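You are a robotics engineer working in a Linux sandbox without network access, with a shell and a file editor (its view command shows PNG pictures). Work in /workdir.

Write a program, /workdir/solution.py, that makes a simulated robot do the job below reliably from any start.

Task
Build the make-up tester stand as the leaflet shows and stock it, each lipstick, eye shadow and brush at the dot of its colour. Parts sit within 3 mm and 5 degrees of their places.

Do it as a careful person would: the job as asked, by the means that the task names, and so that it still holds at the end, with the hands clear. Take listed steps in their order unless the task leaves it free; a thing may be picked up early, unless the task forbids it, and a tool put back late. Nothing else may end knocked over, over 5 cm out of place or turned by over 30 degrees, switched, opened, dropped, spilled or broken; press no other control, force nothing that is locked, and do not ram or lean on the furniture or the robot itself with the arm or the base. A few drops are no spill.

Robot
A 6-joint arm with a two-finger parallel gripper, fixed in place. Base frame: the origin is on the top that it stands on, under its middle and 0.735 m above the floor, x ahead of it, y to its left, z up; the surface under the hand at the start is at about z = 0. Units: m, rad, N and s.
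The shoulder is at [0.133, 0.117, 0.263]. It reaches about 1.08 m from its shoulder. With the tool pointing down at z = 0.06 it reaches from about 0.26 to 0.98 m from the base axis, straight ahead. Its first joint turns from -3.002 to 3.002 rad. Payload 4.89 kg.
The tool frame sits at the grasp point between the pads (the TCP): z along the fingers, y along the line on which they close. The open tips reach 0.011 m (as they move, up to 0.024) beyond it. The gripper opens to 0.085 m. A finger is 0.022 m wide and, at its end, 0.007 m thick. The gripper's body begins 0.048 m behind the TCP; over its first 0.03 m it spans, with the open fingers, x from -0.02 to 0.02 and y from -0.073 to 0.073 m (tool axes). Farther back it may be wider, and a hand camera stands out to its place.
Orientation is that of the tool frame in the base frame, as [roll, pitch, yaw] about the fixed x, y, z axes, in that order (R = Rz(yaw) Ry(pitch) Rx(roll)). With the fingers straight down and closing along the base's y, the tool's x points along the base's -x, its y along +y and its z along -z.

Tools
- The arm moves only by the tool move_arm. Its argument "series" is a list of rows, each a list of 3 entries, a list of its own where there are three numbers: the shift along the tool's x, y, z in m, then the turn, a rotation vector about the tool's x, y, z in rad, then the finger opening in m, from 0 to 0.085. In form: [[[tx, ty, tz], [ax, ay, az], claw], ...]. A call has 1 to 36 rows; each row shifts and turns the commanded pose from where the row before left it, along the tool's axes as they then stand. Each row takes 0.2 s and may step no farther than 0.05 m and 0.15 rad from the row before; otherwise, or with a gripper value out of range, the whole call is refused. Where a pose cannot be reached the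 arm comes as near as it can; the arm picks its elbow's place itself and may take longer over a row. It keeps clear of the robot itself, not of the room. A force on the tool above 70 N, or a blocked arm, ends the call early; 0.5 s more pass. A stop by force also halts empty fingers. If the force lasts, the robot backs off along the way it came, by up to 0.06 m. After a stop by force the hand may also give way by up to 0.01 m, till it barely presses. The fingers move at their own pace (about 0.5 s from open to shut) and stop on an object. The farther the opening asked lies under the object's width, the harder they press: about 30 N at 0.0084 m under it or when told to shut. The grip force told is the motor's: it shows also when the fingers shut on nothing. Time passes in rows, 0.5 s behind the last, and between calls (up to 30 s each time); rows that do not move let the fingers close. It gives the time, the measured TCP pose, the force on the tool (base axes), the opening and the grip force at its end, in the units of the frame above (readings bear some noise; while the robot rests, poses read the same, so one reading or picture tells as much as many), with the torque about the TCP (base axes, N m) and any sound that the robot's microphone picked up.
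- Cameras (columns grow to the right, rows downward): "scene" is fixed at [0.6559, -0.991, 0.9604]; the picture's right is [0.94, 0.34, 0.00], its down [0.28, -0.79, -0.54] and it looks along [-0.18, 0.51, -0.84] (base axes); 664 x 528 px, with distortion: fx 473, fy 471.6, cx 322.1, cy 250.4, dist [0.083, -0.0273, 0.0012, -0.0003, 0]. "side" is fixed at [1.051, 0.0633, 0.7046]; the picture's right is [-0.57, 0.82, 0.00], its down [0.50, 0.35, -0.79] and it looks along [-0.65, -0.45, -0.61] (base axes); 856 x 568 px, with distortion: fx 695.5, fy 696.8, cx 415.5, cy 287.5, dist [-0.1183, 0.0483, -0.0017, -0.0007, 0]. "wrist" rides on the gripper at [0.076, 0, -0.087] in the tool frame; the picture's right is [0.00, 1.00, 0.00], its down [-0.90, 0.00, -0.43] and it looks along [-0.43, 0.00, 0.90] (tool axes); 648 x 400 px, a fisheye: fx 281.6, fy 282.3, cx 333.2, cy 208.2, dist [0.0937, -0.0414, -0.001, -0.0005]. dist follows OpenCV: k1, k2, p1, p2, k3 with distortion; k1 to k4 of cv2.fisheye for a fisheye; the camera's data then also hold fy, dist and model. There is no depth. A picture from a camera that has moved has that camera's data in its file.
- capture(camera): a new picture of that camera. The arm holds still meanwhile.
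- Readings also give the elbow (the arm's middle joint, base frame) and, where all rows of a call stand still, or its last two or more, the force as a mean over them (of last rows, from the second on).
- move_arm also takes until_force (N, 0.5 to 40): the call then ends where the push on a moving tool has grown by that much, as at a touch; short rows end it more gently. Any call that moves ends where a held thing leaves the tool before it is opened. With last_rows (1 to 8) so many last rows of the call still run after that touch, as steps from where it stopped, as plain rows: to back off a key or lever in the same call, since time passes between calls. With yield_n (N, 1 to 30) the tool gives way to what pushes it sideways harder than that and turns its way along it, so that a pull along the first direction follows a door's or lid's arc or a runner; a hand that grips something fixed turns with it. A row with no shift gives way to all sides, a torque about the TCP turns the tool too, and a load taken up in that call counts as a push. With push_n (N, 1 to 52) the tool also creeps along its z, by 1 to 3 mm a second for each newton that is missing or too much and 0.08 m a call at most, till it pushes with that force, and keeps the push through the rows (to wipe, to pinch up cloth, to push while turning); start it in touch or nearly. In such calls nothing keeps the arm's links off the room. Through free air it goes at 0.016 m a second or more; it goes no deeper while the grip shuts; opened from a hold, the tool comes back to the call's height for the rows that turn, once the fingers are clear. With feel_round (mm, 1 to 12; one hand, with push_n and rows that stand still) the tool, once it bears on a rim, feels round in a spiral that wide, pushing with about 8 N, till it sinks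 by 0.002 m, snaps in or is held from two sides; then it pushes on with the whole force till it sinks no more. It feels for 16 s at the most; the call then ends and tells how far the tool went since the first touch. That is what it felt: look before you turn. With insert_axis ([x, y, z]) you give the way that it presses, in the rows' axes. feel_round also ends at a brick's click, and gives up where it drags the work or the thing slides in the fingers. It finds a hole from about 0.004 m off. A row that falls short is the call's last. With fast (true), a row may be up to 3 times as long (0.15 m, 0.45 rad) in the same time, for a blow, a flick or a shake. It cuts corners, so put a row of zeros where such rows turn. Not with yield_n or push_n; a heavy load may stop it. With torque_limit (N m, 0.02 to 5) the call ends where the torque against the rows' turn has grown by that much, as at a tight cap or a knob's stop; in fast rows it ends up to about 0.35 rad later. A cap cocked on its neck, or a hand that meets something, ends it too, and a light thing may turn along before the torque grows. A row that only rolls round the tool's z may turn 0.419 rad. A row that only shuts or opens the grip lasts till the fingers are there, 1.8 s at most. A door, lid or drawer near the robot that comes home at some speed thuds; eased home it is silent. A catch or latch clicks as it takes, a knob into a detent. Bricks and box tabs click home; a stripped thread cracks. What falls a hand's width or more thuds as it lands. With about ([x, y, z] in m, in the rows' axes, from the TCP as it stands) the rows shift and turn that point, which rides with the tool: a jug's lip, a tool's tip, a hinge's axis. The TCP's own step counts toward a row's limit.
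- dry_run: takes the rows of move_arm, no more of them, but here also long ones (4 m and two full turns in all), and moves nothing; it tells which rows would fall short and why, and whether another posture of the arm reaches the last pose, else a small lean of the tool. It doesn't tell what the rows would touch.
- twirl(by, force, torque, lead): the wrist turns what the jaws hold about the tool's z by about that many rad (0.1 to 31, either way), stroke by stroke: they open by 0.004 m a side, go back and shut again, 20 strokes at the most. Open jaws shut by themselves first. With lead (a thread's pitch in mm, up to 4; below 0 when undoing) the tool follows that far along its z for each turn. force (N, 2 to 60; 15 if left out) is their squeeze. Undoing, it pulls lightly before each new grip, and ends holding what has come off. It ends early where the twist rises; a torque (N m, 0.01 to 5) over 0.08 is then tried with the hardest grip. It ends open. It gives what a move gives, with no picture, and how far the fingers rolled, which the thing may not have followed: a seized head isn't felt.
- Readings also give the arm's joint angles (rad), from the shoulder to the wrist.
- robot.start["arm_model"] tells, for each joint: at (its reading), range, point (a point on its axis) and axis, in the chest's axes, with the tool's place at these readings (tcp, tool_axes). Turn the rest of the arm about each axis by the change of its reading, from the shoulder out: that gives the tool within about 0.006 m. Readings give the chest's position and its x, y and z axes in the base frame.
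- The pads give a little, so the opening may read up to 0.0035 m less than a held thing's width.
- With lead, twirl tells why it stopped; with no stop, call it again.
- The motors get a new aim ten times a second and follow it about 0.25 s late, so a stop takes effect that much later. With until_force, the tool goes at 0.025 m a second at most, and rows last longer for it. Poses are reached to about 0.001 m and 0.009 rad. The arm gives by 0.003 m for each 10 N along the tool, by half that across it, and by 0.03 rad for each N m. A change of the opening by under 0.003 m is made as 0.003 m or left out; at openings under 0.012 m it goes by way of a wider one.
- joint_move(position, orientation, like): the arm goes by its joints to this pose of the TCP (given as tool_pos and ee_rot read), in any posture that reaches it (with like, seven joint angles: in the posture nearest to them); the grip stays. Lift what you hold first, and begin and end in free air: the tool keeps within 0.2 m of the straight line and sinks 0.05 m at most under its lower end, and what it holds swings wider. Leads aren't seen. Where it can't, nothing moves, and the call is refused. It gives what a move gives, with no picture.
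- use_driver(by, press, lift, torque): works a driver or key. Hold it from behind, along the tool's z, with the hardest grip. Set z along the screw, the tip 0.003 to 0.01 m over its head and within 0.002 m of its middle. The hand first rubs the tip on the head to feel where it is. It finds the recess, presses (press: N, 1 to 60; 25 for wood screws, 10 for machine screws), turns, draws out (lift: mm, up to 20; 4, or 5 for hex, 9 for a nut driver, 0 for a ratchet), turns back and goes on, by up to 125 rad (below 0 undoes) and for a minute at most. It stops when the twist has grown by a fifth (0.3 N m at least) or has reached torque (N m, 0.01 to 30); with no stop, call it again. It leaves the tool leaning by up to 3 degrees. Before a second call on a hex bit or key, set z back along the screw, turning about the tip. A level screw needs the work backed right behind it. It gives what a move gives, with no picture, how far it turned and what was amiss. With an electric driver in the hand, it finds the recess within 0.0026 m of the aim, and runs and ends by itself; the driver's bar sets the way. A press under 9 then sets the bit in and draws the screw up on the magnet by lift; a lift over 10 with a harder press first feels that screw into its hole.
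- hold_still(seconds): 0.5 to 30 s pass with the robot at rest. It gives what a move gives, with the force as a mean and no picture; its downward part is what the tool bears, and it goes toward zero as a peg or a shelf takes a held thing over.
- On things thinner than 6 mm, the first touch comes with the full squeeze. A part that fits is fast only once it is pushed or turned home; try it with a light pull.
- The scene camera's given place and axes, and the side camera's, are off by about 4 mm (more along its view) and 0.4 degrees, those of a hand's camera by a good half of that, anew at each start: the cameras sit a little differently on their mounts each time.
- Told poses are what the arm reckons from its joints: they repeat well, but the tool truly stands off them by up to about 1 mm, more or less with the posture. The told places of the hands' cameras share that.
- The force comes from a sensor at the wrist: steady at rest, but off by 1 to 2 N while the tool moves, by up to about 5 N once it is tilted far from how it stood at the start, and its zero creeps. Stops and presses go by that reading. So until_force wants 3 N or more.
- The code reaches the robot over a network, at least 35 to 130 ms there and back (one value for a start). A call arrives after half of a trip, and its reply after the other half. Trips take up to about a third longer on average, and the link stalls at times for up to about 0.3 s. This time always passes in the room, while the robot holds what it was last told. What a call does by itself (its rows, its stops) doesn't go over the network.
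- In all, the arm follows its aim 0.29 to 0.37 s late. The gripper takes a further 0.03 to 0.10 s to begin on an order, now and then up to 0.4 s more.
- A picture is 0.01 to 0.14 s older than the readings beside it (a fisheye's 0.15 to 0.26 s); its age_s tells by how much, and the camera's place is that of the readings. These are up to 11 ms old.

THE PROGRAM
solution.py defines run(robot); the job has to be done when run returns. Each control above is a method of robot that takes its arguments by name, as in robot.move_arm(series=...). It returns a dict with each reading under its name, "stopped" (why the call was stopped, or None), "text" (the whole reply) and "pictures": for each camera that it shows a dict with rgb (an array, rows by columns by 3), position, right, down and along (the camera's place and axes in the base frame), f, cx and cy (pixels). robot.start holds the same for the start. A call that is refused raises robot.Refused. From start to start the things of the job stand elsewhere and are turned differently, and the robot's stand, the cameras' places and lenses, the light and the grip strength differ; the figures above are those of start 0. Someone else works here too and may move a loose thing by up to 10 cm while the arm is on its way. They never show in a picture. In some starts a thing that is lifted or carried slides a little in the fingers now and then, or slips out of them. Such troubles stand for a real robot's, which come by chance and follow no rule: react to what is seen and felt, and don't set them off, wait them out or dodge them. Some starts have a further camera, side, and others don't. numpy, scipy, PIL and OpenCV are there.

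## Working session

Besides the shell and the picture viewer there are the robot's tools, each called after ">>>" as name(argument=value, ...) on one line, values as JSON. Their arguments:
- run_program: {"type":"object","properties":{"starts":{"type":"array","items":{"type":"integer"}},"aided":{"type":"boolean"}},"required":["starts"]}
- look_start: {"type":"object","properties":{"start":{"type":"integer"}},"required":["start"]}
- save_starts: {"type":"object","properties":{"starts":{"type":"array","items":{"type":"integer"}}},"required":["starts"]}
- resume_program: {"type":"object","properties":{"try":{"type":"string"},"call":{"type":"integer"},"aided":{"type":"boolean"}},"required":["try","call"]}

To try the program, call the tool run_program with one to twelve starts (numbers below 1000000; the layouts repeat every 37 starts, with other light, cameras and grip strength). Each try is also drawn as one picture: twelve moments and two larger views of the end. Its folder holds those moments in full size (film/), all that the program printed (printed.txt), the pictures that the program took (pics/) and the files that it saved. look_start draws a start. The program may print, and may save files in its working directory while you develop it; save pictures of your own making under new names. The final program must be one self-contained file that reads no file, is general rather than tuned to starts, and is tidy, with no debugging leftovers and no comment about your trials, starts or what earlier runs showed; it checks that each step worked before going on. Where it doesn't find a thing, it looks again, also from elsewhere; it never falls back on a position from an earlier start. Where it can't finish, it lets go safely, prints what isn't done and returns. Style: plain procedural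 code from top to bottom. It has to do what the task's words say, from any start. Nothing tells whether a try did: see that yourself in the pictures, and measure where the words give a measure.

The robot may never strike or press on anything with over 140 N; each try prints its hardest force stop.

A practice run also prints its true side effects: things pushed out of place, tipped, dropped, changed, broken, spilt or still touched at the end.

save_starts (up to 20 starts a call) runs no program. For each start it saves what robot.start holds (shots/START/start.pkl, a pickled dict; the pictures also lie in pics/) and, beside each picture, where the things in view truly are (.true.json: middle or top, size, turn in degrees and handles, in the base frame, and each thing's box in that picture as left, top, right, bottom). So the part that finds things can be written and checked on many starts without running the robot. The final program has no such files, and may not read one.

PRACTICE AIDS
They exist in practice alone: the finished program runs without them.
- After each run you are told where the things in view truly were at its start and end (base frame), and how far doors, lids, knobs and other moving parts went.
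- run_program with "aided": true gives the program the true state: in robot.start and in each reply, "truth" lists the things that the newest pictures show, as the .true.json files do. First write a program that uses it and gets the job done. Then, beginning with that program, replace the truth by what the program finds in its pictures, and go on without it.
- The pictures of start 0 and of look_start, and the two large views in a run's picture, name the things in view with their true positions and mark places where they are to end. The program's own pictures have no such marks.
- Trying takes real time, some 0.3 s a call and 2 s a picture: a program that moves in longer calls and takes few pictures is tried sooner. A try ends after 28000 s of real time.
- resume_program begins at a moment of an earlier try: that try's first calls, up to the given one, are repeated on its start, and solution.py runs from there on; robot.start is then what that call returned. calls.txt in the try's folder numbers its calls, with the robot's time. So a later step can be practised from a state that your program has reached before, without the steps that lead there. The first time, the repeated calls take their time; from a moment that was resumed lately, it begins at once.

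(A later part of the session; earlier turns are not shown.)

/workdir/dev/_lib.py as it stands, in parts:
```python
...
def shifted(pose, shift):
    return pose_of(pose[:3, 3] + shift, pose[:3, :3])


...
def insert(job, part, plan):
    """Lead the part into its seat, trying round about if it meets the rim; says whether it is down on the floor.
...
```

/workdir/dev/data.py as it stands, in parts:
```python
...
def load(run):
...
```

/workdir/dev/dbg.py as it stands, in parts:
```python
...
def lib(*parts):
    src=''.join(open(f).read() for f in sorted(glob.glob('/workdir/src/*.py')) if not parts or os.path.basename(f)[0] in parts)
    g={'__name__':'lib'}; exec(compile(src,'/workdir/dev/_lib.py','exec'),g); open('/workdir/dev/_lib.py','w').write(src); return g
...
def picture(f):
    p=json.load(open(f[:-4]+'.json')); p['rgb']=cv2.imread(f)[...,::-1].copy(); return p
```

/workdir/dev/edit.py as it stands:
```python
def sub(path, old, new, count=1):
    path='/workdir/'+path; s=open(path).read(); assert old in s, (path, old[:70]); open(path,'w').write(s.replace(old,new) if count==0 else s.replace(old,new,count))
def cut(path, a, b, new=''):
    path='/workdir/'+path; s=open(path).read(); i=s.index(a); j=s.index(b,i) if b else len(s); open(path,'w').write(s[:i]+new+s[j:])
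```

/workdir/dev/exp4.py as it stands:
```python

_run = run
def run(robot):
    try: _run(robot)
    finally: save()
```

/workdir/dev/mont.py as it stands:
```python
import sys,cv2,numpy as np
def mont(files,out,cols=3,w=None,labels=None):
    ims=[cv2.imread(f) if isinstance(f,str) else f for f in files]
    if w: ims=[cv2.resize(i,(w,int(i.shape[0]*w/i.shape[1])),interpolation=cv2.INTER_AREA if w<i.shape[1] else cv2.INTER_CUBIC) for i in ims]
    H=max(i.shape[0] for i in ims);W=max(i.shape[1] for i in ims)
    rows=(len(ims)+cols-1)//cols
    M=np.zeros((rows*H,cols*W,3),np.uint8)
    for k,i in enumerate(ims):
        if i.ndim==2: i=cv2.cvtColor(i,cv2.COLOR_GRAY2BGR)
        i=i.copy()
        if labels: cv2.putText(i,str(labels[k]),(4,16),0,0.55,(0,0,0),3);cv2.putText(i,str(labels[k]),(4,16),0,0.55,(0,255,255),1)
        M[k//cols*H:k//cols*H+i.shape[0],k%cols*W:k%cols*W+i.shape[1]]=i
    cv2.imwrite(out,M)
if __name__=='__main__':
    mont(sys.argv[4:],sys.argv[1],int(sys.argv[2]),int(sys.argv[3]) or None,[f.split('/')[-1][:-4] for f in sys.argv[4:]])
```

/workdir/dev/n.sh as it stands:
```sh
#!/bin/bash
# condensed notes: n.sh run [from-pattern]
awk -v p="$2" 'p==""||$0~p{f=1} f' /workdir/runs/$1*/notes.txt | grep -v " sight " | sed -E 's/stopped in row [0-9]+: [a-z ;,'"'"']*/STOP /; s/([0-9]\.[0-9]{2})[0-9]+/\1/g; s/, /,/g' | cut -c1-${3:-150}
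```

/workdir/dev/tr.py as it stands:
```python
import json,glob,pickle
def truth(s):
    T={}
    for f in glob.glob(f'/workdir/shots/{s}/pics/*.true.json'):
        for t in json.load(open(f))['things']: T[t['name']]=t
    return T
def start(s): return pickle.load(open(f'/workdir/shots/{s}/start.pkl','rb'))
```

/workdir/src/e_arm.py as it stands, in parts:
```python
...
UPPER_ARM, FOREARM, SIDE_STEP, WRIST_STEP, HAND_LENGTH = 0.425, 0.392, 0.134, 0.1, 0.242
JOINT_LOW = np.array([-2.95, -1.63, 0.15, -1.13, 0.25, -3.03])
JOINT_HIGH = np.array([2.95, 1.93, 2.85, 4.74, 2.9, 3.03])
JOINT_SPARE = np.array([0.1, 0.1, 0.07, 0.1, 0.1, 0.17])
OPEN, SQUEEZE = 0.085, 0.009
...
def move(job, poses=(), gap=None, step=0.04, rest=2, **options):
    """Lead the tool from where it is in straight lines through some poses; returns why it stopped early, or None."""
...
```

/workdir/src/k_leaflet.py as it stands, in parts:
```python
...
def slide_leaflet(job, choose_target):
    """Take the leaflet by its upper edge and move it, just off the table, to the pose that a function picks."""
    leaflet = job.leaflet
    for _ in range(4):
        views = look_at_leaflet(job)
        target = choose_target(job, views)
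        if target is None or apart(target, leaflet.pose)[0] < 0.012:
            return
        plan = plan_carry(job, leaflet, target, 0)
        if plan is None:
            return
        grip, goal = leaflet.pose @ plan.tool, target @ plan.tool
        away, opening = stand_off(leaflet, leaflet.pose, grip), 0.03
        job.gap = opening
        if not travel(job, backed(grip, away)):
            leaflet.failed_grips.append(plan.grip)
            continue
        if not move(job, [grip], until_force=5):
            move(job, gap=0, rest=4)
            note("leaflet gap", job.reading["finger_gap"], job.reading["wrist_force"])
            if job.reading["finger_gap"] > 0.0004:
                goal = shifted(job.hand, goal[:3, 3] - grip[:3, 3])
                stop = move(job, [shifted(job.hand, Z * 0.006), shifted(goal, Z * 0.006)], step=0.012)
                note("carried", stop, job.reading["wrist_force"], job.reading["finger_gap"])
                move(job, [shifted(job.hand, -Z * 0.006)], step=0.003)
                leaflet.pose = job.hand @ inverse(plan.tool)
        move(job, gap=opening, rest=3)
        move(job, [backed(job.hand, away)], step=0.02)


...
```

View /workdir/runs/017_start55/film.png

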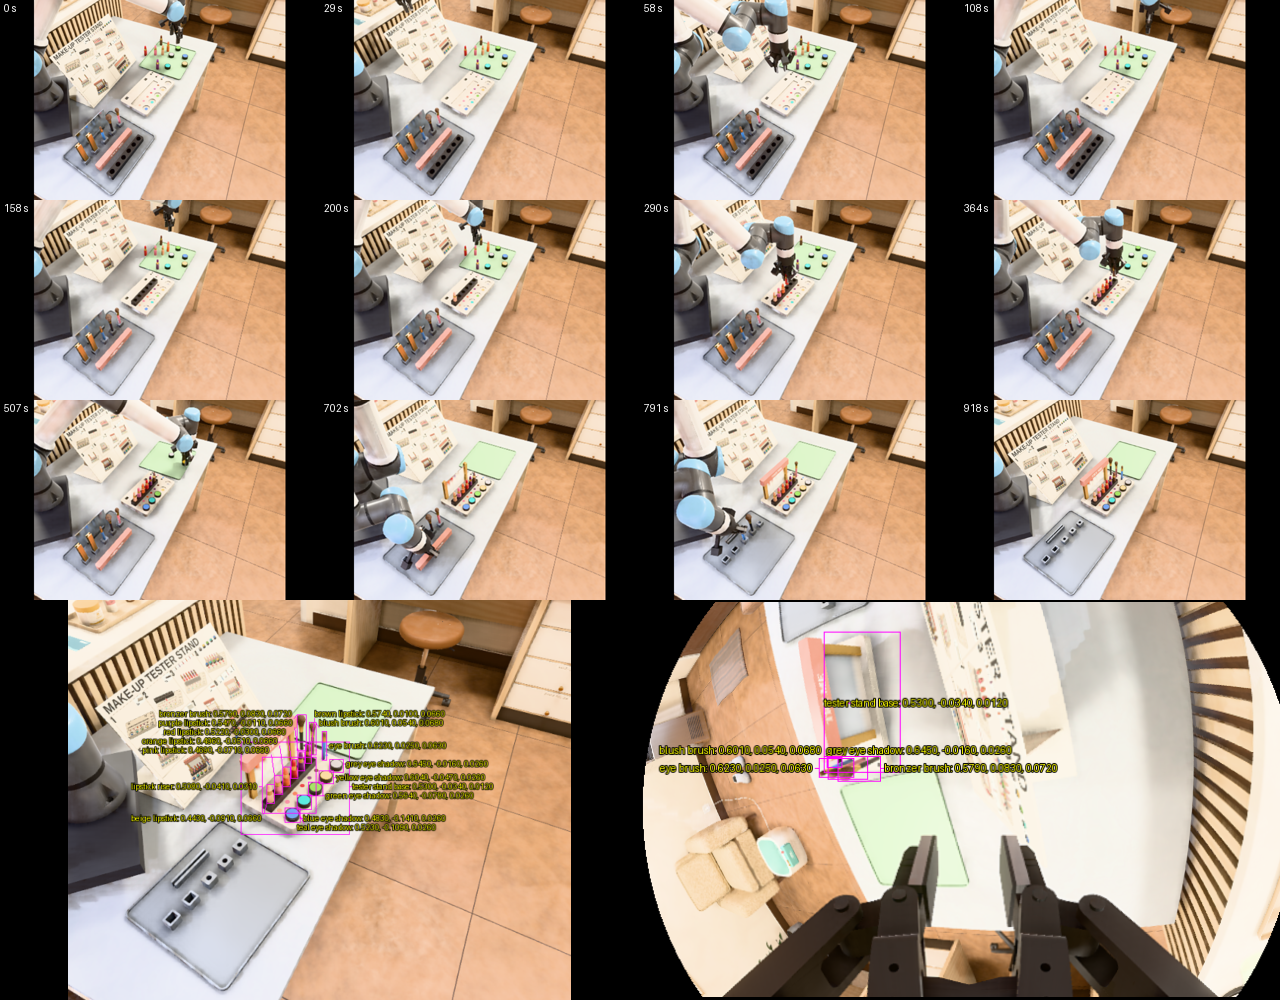

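```bash
cd /workdir; cat > dev/fin.py <<'E'
# montage of the last inspection pictures of runs; prints worst seat readings
import sys,glob,pickle,re,numpy as np,cv2
sys.path.insert(0,'/workdir/dev')
from mont import mont
from dbg import picture,lib
L=lib(); ims=[];lab=[]
for r in sorted(sum((glob.glob('/workdir/runs/'+a+'*') for a in sys.argv[1:]),[])):
    P=sorted(glob.glob(r+'/pics/*_wrist.png'))[1:]
    N=open(r+'/notes.txt').read().split('===== inspection')
    D=pickle.load(open(r+'/log.pkl','rb')); t0=float(N[-2].split()[-1]) if len(N)>1 else 0
    ii=[i for i,e in enumerate(D['log']) if e['t']>t0+.1][:3]
    for i in ii[:1]+ii[2:]:
        v=L['make_view'](picture(P[i])); c=L['project'](v,L['carried'](D['poses']['base'],np.array([0,0.02,.07])))
        im=cv2.copyMakeBorder(cv2.imread(P[i]),200,200,200,200,0); x,y=np.int32(c)+200
        ims.append(im[y-135:y+135,x-160:x+160]); lab.append(r.split('/')[-1])
    last={}
    for l in open(r+'/notes.txt'):
        m=re.search(r'sits\? ([a-z ]+) \[(.*?)\] (\S+) (\S+) (\S+) (\S+)',l)
        if m: last[m[1]]=(np.abs(eval('['+m[2]+']')).max(),float(m[3]),float(m[5]))
    print(r.split('/')[-1],len(last),[(k,round(float(a),1),round(b,1),round(c,2)) for k,(a,b,c) in last.items() if a>1.5 or b>1.8 or c<.45])
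mont(ims,'/workdir/v/a.png',4,480,lab)
E
python3 dev/fin.py 017; dev/n.sh 017_start55 "===== left post" 200 | head -32
```

```text
017_start53 19 []
017_start55 19 []
017_start56 19 [('grey eye shadow', 1.5, 0.0, 0.71), ('mirror', 1.7, 0.4, 0.64)]
017_start57 19 []
017_start58 19 []
017_start59 19 [('bronzer brush', 0.7, 0.3, 0.32)]
 557.3 ===== left post
 564.2 confirm left post [0.19,0.74,-0.00] 0.57 0.86 0.76
 568.0 confirm left post [-0.15,-0.67,-0.00] 0.28 1.0 0.85
 568.0 confirm left post [0.40,0.11,-0.82] 0.41 0.92 0.80
 568.0 plan left post 0.16 0.0 [0.0,0.0,120.48] 0.02 at [222.62,-277.10,2.95] [0.00,0.00]
 575.5 grip None [-0.04,-0.33,-0.26] 0.01 20.2 [-0.7,-1.0,0.7]
 577.5 lifted 0.01 -1.2
 584.3 hold [0.36,0.02,-0.00] [0.03,-0.00,-0.01] 0.75 0.65
 584.3 hold [0.35,0.02,-0.00] [0.04,0.02,-0.01] 0.76 0.66
 584.3 host base [0.05,0.03,0.00] [-0.0,0.0,0.10] 0.91 0.19
 589.7 touch 4 True [0.44,-0.45,-1.14] [-0.8,-0.3,1.0] [0.04,-0.18,0.02]
 596.7 host base [0.14,0.22,-0.00] [-0.0,0.0,-0.30] 0.92 0.30
 596.7 sits? left post [-0.11,-0.48,0.03] 0.25 0.39 0.81 0.72
 596.7 ===== right post
 603.6 confirm right post [1.08,0.43,-0.00] 0.56 0.83 0.74
 607.4 confirm right post [-0.41,-0.88,-0.00] 0.57 0.85 0.75
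 607.4 confirm right post [0.73,0.21,-0.78] 0.55 0.87 0.77
 607.4 plan right post 0.14 0.0 [0.0,0.0,120.48] 0.02 at [183.06,-307.99,3.50] [-0.00,0.00]
 615.0 grip None [-0.08,0.98,-0.21] 0.01 19.1 [0.0,-0.4,0.1]
 617.1 lifted 0.01 -1.2
 625.1 hold [0.00,-0.29,0.00] [-0.13,0.08,-0.00] 0.72 0.62
 625.1 hold [-0.09,-0.29,-0.00] [-0.13,0.15,-0.00] 0.70 0.61
 625.1 host base [0.04,-0.22,-0.00] [-0.0,0.00,0.15] 0.99 0.37
 630.6 touch 4 True [0.50,-1.12,-0.19] [-0.3,-0.6,0.6] [0.07,-0.16,0.02]
 637.3 host base [-0.13,-0.03,-0.00] [-0.0,0.0,-0.01] 0.97 0.32
 637.3 sits? right post [0.21,-0.22,-0.16] 0.22 0.28 0.84 0.75
 637.3 ===== mirror
 645.5 confirm mirror [0.43,0.76,-0.00] 0.3 0.70 0.48
 649.3 confirm mirror [0.15,0.88,-0.0] 0.3 0.61 0.61
 649.3 confirm mirror [0.18,-1.91,-1.44] 0.3 0.72 0.58
 649.3 plan mirror 0.83 15.0 [-3.98,0.0,100.86] 0.01 at [230.69,-198.35,2.27] [-0.02,0.02]
 652.8 SHORT (np.float64(0.00),np.float64(0.00)) [-1.68,-0.29,0.0,2.77,2.32,1.35,0.77] t: 652.8 tool_pos: [0.22,-0.19,0.11] ee_rot: [3.1,-0.26,0.67] wrist_force: [-1.9,-0.9,0.1] ft_torque: [0.13,-0.25
```

View /workdir/v/a.png

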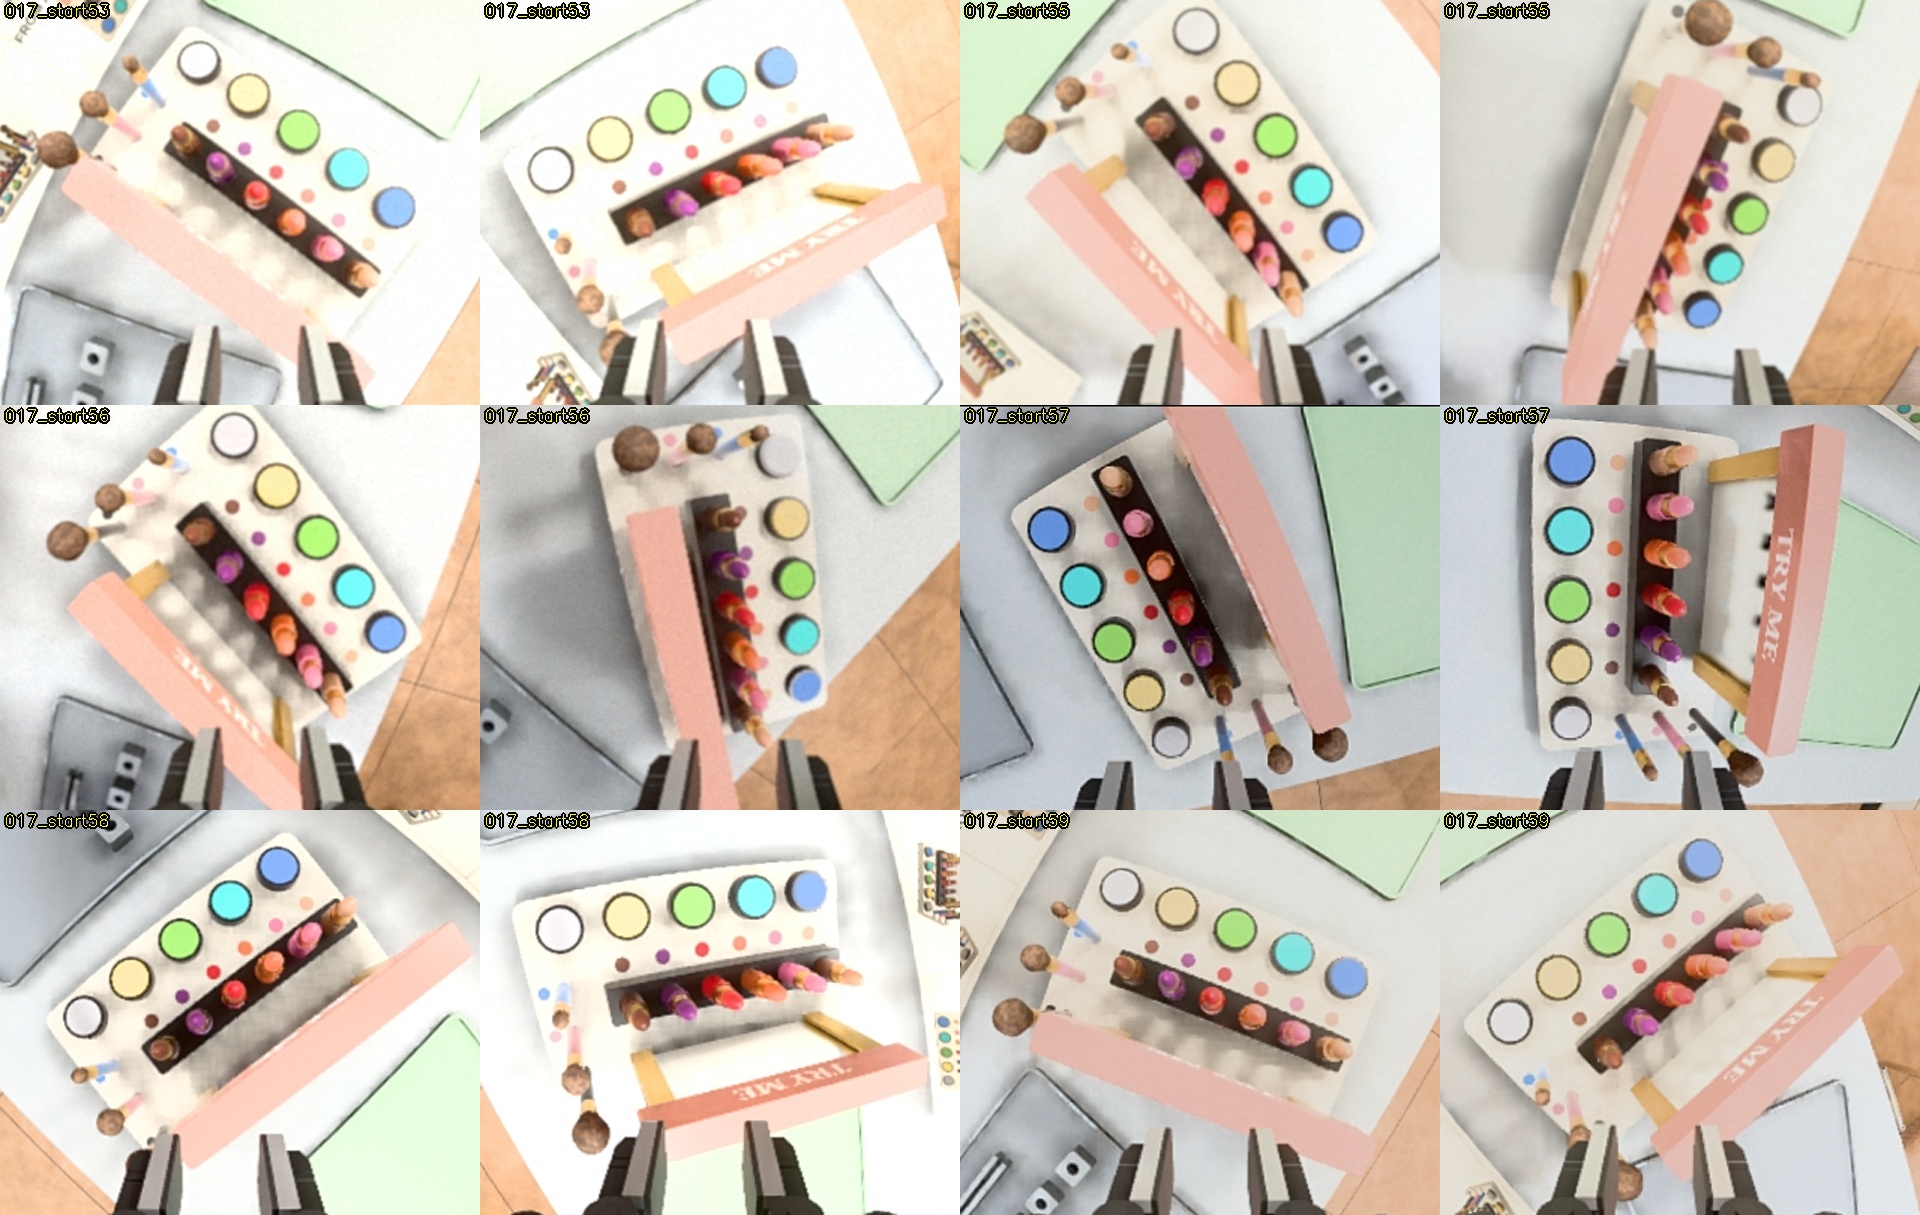

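```bash
cd /workdir; dev/n.sh 017_start55 "===== mirror" 200 | sed -n 6,22p | cut -c1-220; dev/n.sh 017_start55 "===== inspection" 260 | tail -12; grep -n -E "^ *[0-9]+ .*(65[0-9]\.|90[0-9]\.)" runs/017_start55/calls.txt | cut -c1-260 | head -20; grep -h SHORT runs/01[3-7]*/notes.txt | sed -E 's/np.float64//g; s/([0-9]\.[0-9]{4})[0-9]+/\1/g' | cut -c1-100
```

```text
 652.8 SHORT (np.float64(0.00),np.float64(0.00)) [-1.68,-0.29,0.0,2.77,2.32,1.35,0.77] t: 652.8 tool_pos: [0.22,-0.19,0.11] ee_rot: [3.1,-0.26,0.67] wrist_force: [-1.9,-0.9,0.1] ft_torque: [0.13,-0.25
 653.7 SHORT (np.float64(0.00),np.float64(0.00)) [-1.68,-0.29,0.0,2.77,2.32,1.35,0.77] t: 653.7 tool_pos: [0.22,-0.19,0.11] ee_rot: [3.1,-0.26,0.67] wrist_force: [-2.1,-1.3,0.3] ft_torque: [0.17,-0.26
 655.4 grip None [0.35,0.39,-8.71] 0.00 19.8 [-2.0,-1.1,0.1]
 657.4 lifted 0.00 -1.6
 670.8 host base [-0.42,-0.26,-0.01] [0.0,0.0,-0.03] 0.96 0.40
 670.8 host left post [0.10,-0.09,-0.01] [-0.09,-0.03,0.02] 0.49 0.32
 670.8 host right post [-0.08,-0.08,-0.00] [0.21,0.10,0.16] 0.57 0.35
 680.2 touch 4 True [-0.56,0.20,-0.96] [0.5,0.7,0.1] [-0.06,-0.01,0.02]
 686.9 host base [0.03,0.29,-0.00] [0.0,0.0,-0.09] 0.94 0.20
 686.9 host left post [0.18,-0.04,0.00] [-0.04,-0.10,-0.30] 0.80 0.38
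 686.9 host right post [-0.02,-0.04,-0.00] [-0.34,-0.03,-0.30] 0.92 0.52
 686.9 sits? mirror [-0.13,0.12,0.64] 0.10 0.3 0.74 0.37
 686.9 ===== header
 694.3 confirm header [-0.50,-0.56,0.0] 0.81 0.88 0.70
 698.2 confirm header [0.77,0.81,-0.00] 0.61 0.54 0.54
 698.2 confirm header [-0.03,0.33,-0.83] 0.69 0.73 0.65
 698.2 plan header 0.26 15.0 [-23.93,0.0,28.66] 0.03 at [300.89,-295.53,4.02] [-0.00,0.00]
 877.4 sits? teal eye shadow [-0.24,-0.02,1.20] 0.09 0.95 0.77 0.65
 877.4 sits? green eye shadow [-0.01,0.38,1.16] 0.07 0.87 0.84 0.72
 877.4 sits? yellow eye shadow [-0.16,-0.13,1.35] 0.00 0.97 0.87 0.77
 877.4 sits? grey eye shadow [-0.42,-0.14,1.12] 0.06 0.96 0.88 0.70
 877.4 sits? header [0.34,-0.28,0.68] 0.50 0.89 0.59 0.50
 877.4 sits? eye brush [-0.31,-0.23,0.39] 0.20 0.76 0.79 0.30
 877.4 sits? blush brush [-0.38,0.36,0.70] 0.09 0.74 0.76 0.32
 877.4 sits? bronzer brush [-0.79,0.97,0.00] 0.36 0.82 0.69 0.24
 899.2 leaflet gap 0.00 [-0.2,-3.2,4.7]
 903.1 carried None [-0.5,-2.1,-0.9] 0.00
 904.8 SHORT (np.float64(0.00),np.float64(0.00)) [0.80,-0.11,0.0,2.19,1.76,2.09,0.15] t: 904.8 tool_pos: [0.27,0.24,0.26] ee_rot: [-2.58,-0.23,-2.47] wrist_force: [-1.8,-7.4,17.9] mean force: [-2.18,-7.6,17.29] ft_torque: [0.3,0.29,-0.03] finger_gap: 0.00 gras
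 908.3 SHORT (np.float64(0.00),np.float64(0.00)) [0.85,-0.11,0.0,2.09,1.64,2.07,0.21] t: 908.3 tool_pos: [0.26,0.26,0.29] ee_rot: [-2.58,-0.23,-2.47] wrist_force: [-0.9,-2.1,1.5] mean force: [-0.94,-1.85,1.84] ft_torque: [0.38,-0.05,0.13] finger_gap: 0.02 gras
321:321 650.7 s move_arm
322:322 652.8 s move_arm
323:323 653.7 s move_arm
324:324 655.4 s move_arm
325:325 657.4 s move_arm
437:437 903.1 s move_arm
438:438 904.8 s move_arm
439:439 906.6 s move_arm
440:440 908.3 s move_arm
  91.9 SHORT ((0.0031), (0.0058)) [-1.15, 1.19, 0.0, 0.572, 1.768, 1.573, 0.358] t: 91.9 tool_pos: [
 649.7 SHORT ((0.0033), (0.0)) [-0.949, 0.435, 0.0, 1.778, 2.066, 1.82, 2.105] t: 649.7 tool_pos: [0
 956.0 SHORT ((0.0035), (0.0079)) [-0.798, 0.581, 0.0, 1.997, 2.777, 2.059, 1.157] t: 956.0 tool_pos
 957.6 SHORT ((0.0089), (0.0120)) [-0.791, 0.588, 0.0, 2.005, 2.81, 2.075, 1.162] t: 957.6 tool_pos:
 484.0 SHORT ((0.0033), (0.0078)) [-0.433, 0.312, 0.0, 2.391, 2.702, 1.564, -0.815] t: 484.0 tool_po
 663.7 SHORT ((0.0038), (0.0122)) [-0.342, 0.354, 0.0, 1.979, 2.337, 1.569, 0.852] t: 663.7 tool_pos
 715.0 SHORT ((0.0032), (0.0080)) [-0.337, 0.356, 0.0, 1.991, 2.374, 1.599, 0.853] t: 715.0 tool_pos
 721.2 SHORT ((0.0068), (0.0084)) [-1.377, -0.333, 0.0, 2.632, 2.307, 1.616, 1.038] t: 721.2 tool_po
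 723.4 SHORT ((0.0057), (0.0130)) [-1.37, -0.326, 0.0, 2.634, 2.321, 1.62, 1.045] t: 723.4 tool_pos:
  31.5 SHORT ((0.0059), (0.0052)) [0.85, 0.251, 0.0, 1.778, 1.663, 2.053, 0.251] t: 31.5 tool_pos: [
  35.7 SHORT ((0.0070), (0.0031)) [0.885, 0.262, 0.0, 1.677, 1.56, 2.039, 0.286] t: 35.7 tool_pos: [
 687.0 SHORT ((0.0040), (0.0040)) [-0.771, -0.213, 0.0, 2.775, 2.576, 1.829, -1.51] t: 687.0 tool_po
 473.3 SHORT ((0.0030), (0.0046)) [-1.248, 0.607, 0.0, 1.777, 2.382, 1.569, 0.225] t: 473.3 tool_pos
 578.3 SHORT ((0.0031), (0.0069)) [-1.407, 0.159, 0.0, 2.15, 2.304, 1.569, -1.499] t: 578.3 tool_pos
 582.0 SHORT ((0.0030), (0.0185)) [-1.339, 0.257, 0.0, 1.984, 2.264, 1.564, 1.941] t: 582.0 tool_pos
 652.8 SHORT ((0.0046), (0.0045)) [-1.684, -0.297, 0.0, 2.773, 2.32, 1.356, 0.773] t: 652.8 tool_pos
 653.7 SHORT ((0.0087), (0.0045)) [-1.684, -0.298, 0.0, 2.773, 2.32, 1.356, 0.773] t: 653.7 tool_pos
 904.8 SHORT ((0.0055), (0.0031)) [0.803, -0.119, 0.0, 2.196, 1.766, 2.096, 0.155] t: 904.8 tool_pos
 908.3 SHORT ((0.0056), (0.0084)) [0.857, -0.112, 0.0, 2.093, 1.642, 2.073, 0.211] t: 908.3 tool_pos
 117.7 SHORT ((0.0035), (0.0054)) [-1.025, 0.389, 0.0, 2.119, 2.506, 1.569, -1.672] t: 117.7 tool_po
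 368.7 SHORT ((0.0031), (0.0035)) [-0.293, 0.291, 0.0, 2.19, 2.487, 1.576, -2.025] t: 368.7 tool_pos
```

```bash
cd /workdir; cat > /tmp/ed.py <<'E'
import sys; sys.path.insert(0,'/workdir/dev')
from edit import *
sub('src/e_arm.py','[-2.95, -1.63, 0.15,','[-2.95, -1.63, 0.18,')
sub('src/e_arm.py','[2.95, 1.93, 2.85,','[2.95, 1.93, 2.8,')
sub('src/e_arm.py','[0.1, 0.1, 0.07, 0.1,','[0.1, 0.1, 0.04, 0.1,')
sub('src/k_leaflet.py','move(job, [shifted(job.hand, -Z * 0.006)], step=0.003)','move(job, [shifted(job.hand, -Z * 0.006)], step=0.003, until_force=4)')
E
python3 /tmp/ed.py; dev/build.sh dev/exp4.py; cd dev; (SEED=2 OMP_NUM_THREADS=1 timeout 2500 python3 ps.py > /tmp/ps2.txt 2>&1 &); cd ..; dev/n.sh 017_start59 "===== blue eye" 170 | head -24;  dev/n.sh 017_start57 "===== yellow eye" 170 | head -30
```

```text
 340.5 ===== blue eye shadow
 345.8 confirm blue eye shadow [0.55,-1.53,-0.00] 0.62 0.91 0.91
 350.1 confirm blue eye shadow [0.33,0.60,0.00] 0.78 0.9 0.9
 350.1 confirm blue eye shadow [-0.42,-0.09,0.69] 0.69 0.83 0.83
 350.1 plan blue eye shadow 0.03 0.0 [0.0,0.0,31.12] 0.05 at [470.12,-107.39,4.02] [0.00,-0.00]
 356.6 grip None [0.13,-0.00,-0.25] 0.03 39.8 [0.3,0.4,-0.5]
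 358.4 lifted 0.03 -1.0
 360.3 STOPPED STOP 
 360.3 DROP blue eye shadow [0.48,-0.15,0.09]
 361.6 visit [0.48,-0.15,0.0]
 373.1 confirm teal eye shadow [-0.07,-0.50,0.69] 0.85 0.87 0.87
 373.1 confirm green eye shadow [0.37,-0.71,0.77] 0.85 0.82 0.82
 373.1 confirm yellow eye shadow [0.14,-0.29,-0.46] 0.93 0.86 0.86
 373.1 confirm grey eye shadow [0.05,-0.21,-0.31] 0.95 0.90 0.90
 373.1 costs shadow [[0.00]]
 373.1 costs shadow [[0.00]]
 377.5 confirm blue eye shadow [0.55,-0.15,-0.00] 0.49 0.91 0.91
 381.6 confirm blue eye shadow [0.40,0.73,-0.00] 0.92 0.92 0.92
 381.6 confirm blue eye shadow [-0.83,-0.20,0.84] 0.70 0.79 0.79
 381.6 plan blue eye shadow 0.02 0.0 [0.0,0.0,31.12] 0.05 at [481.31,-133.46,4.54] [0.02,-0.00]
 388.2 grip None [-1.13,-1.26,0.00] 0.03 39.9 [0.7,0.4,-0.2]
 389.9 lifted 0.03 -0.6
 396.3 hold [0.02,0.03,-0.00] [-0.01,-0.02,-0.00] 0.68 0.53
 396.3 hold [0.17,0.05,-0.01] [-0.00,-0.45,-0.00] 0.69 0.54
 484.4 ===== yellow eye shadow
 492.0 confirm yellow eye shadow [-0.68,0.24,-0.00] 0.09 0.91 0.91
 496.2 confirm yellow eye shadow [-0.02,-0.10,-0.00] 0.51 0.83 0.83
 496.2 confirm yellow eye shadow [0.06,-0.00,-0.21] 0.27 0.87 0.87
 496.2 plan yellow eye shadow 0.12 0.0 [0.0,0.0,31.12] 0.05 at [775.94,103.75,4.03] [-0.00,0.00]
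 502.6 grip None [0.44,-0.05,0.35] 0.03 18.1 [0.0,-0.1,-0.3]
 504.4 lifted 0.03 -0.1
 510.0 hold [0.13,0.13,-0.01] [0.00,-0.00,0.0] 0.89 0.68
 510.0 hold [0.14,0.13,-0.01] [0.00,-0.03,-0.00] 0.9 0.69
 510.0 host base [-0.35,-0.20,0.00] [0.0,-0.00,-0.00] 0.98 0.57
 515.0 touch 4 True [-0.07,0.34,-0.48] [0.8,-0.8,0.8] [0.02,0.06,0.02]
 522.3 host base [0.14,-0.19,0.04] [-0.00,-0.00,0.00] 0.99 0.49
 522.3 sits? yellow eye shadow [-0.00,0.44,-0.35] 0.10 0.28 0.96 0.80
 522.3 ===== grey eye shadow
 527.9 confirm grey eye shadow [-0.25,0.37,-0.00] 0.26 0.87 0.87
 532.3 confirm grey eye shadow [7.77,-4.73,-0.0] 0.14 0.03 0.03
 532.3 visit [0.75,0.18,0.0]
 547.4 costs shadow [[0.00]]
 547.4 costs shadow [[0.00]]
 551.3 confirm grey eye shadow [0.31,0.33,-0.00] 0.29 0.72 0.72
 555.9 confirm grey eye shadow [-0.15,-0.45,-0.00] 0.26 0.70 0.70
 555.9 confirm grey eye shadow [0.57,-0.20,-1.34] 0.25 0.83 0.83
 555.9 plan grey eye shadow 0.06 0.0 [0.0,0.0,31.12] 0.05 at [817.61,170.09,4.18] [0.00,0.00]
 562.4 grip None [0.31,-0.69,-0.29] 0.03 22.6 [0.4,0.0,-0.3]
 564.1 lifted 0.03 -1.2
 569.5 hold [0.15,-0.14,-0.01] [-0.00,0.00,-0.0] 0.68 0.55
 569.5 hold [0.00,0.20,-0.00] [-0.02,1.36,0.00] 0.70 0.57
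 569.5 host base [0.03,-0.05,0.01] [-0.0,-0.00,-0.01] 0.99 0.52
 574.4 touch 4 True [0.29,0.02,-0.03] [-0.3,-0.6,0.4] [0.06,-0.08,0.02]
 581.7 host base [0.10,0.18,0.04] [-0.0,-0.00,-0.01] 0.97 0.44
```

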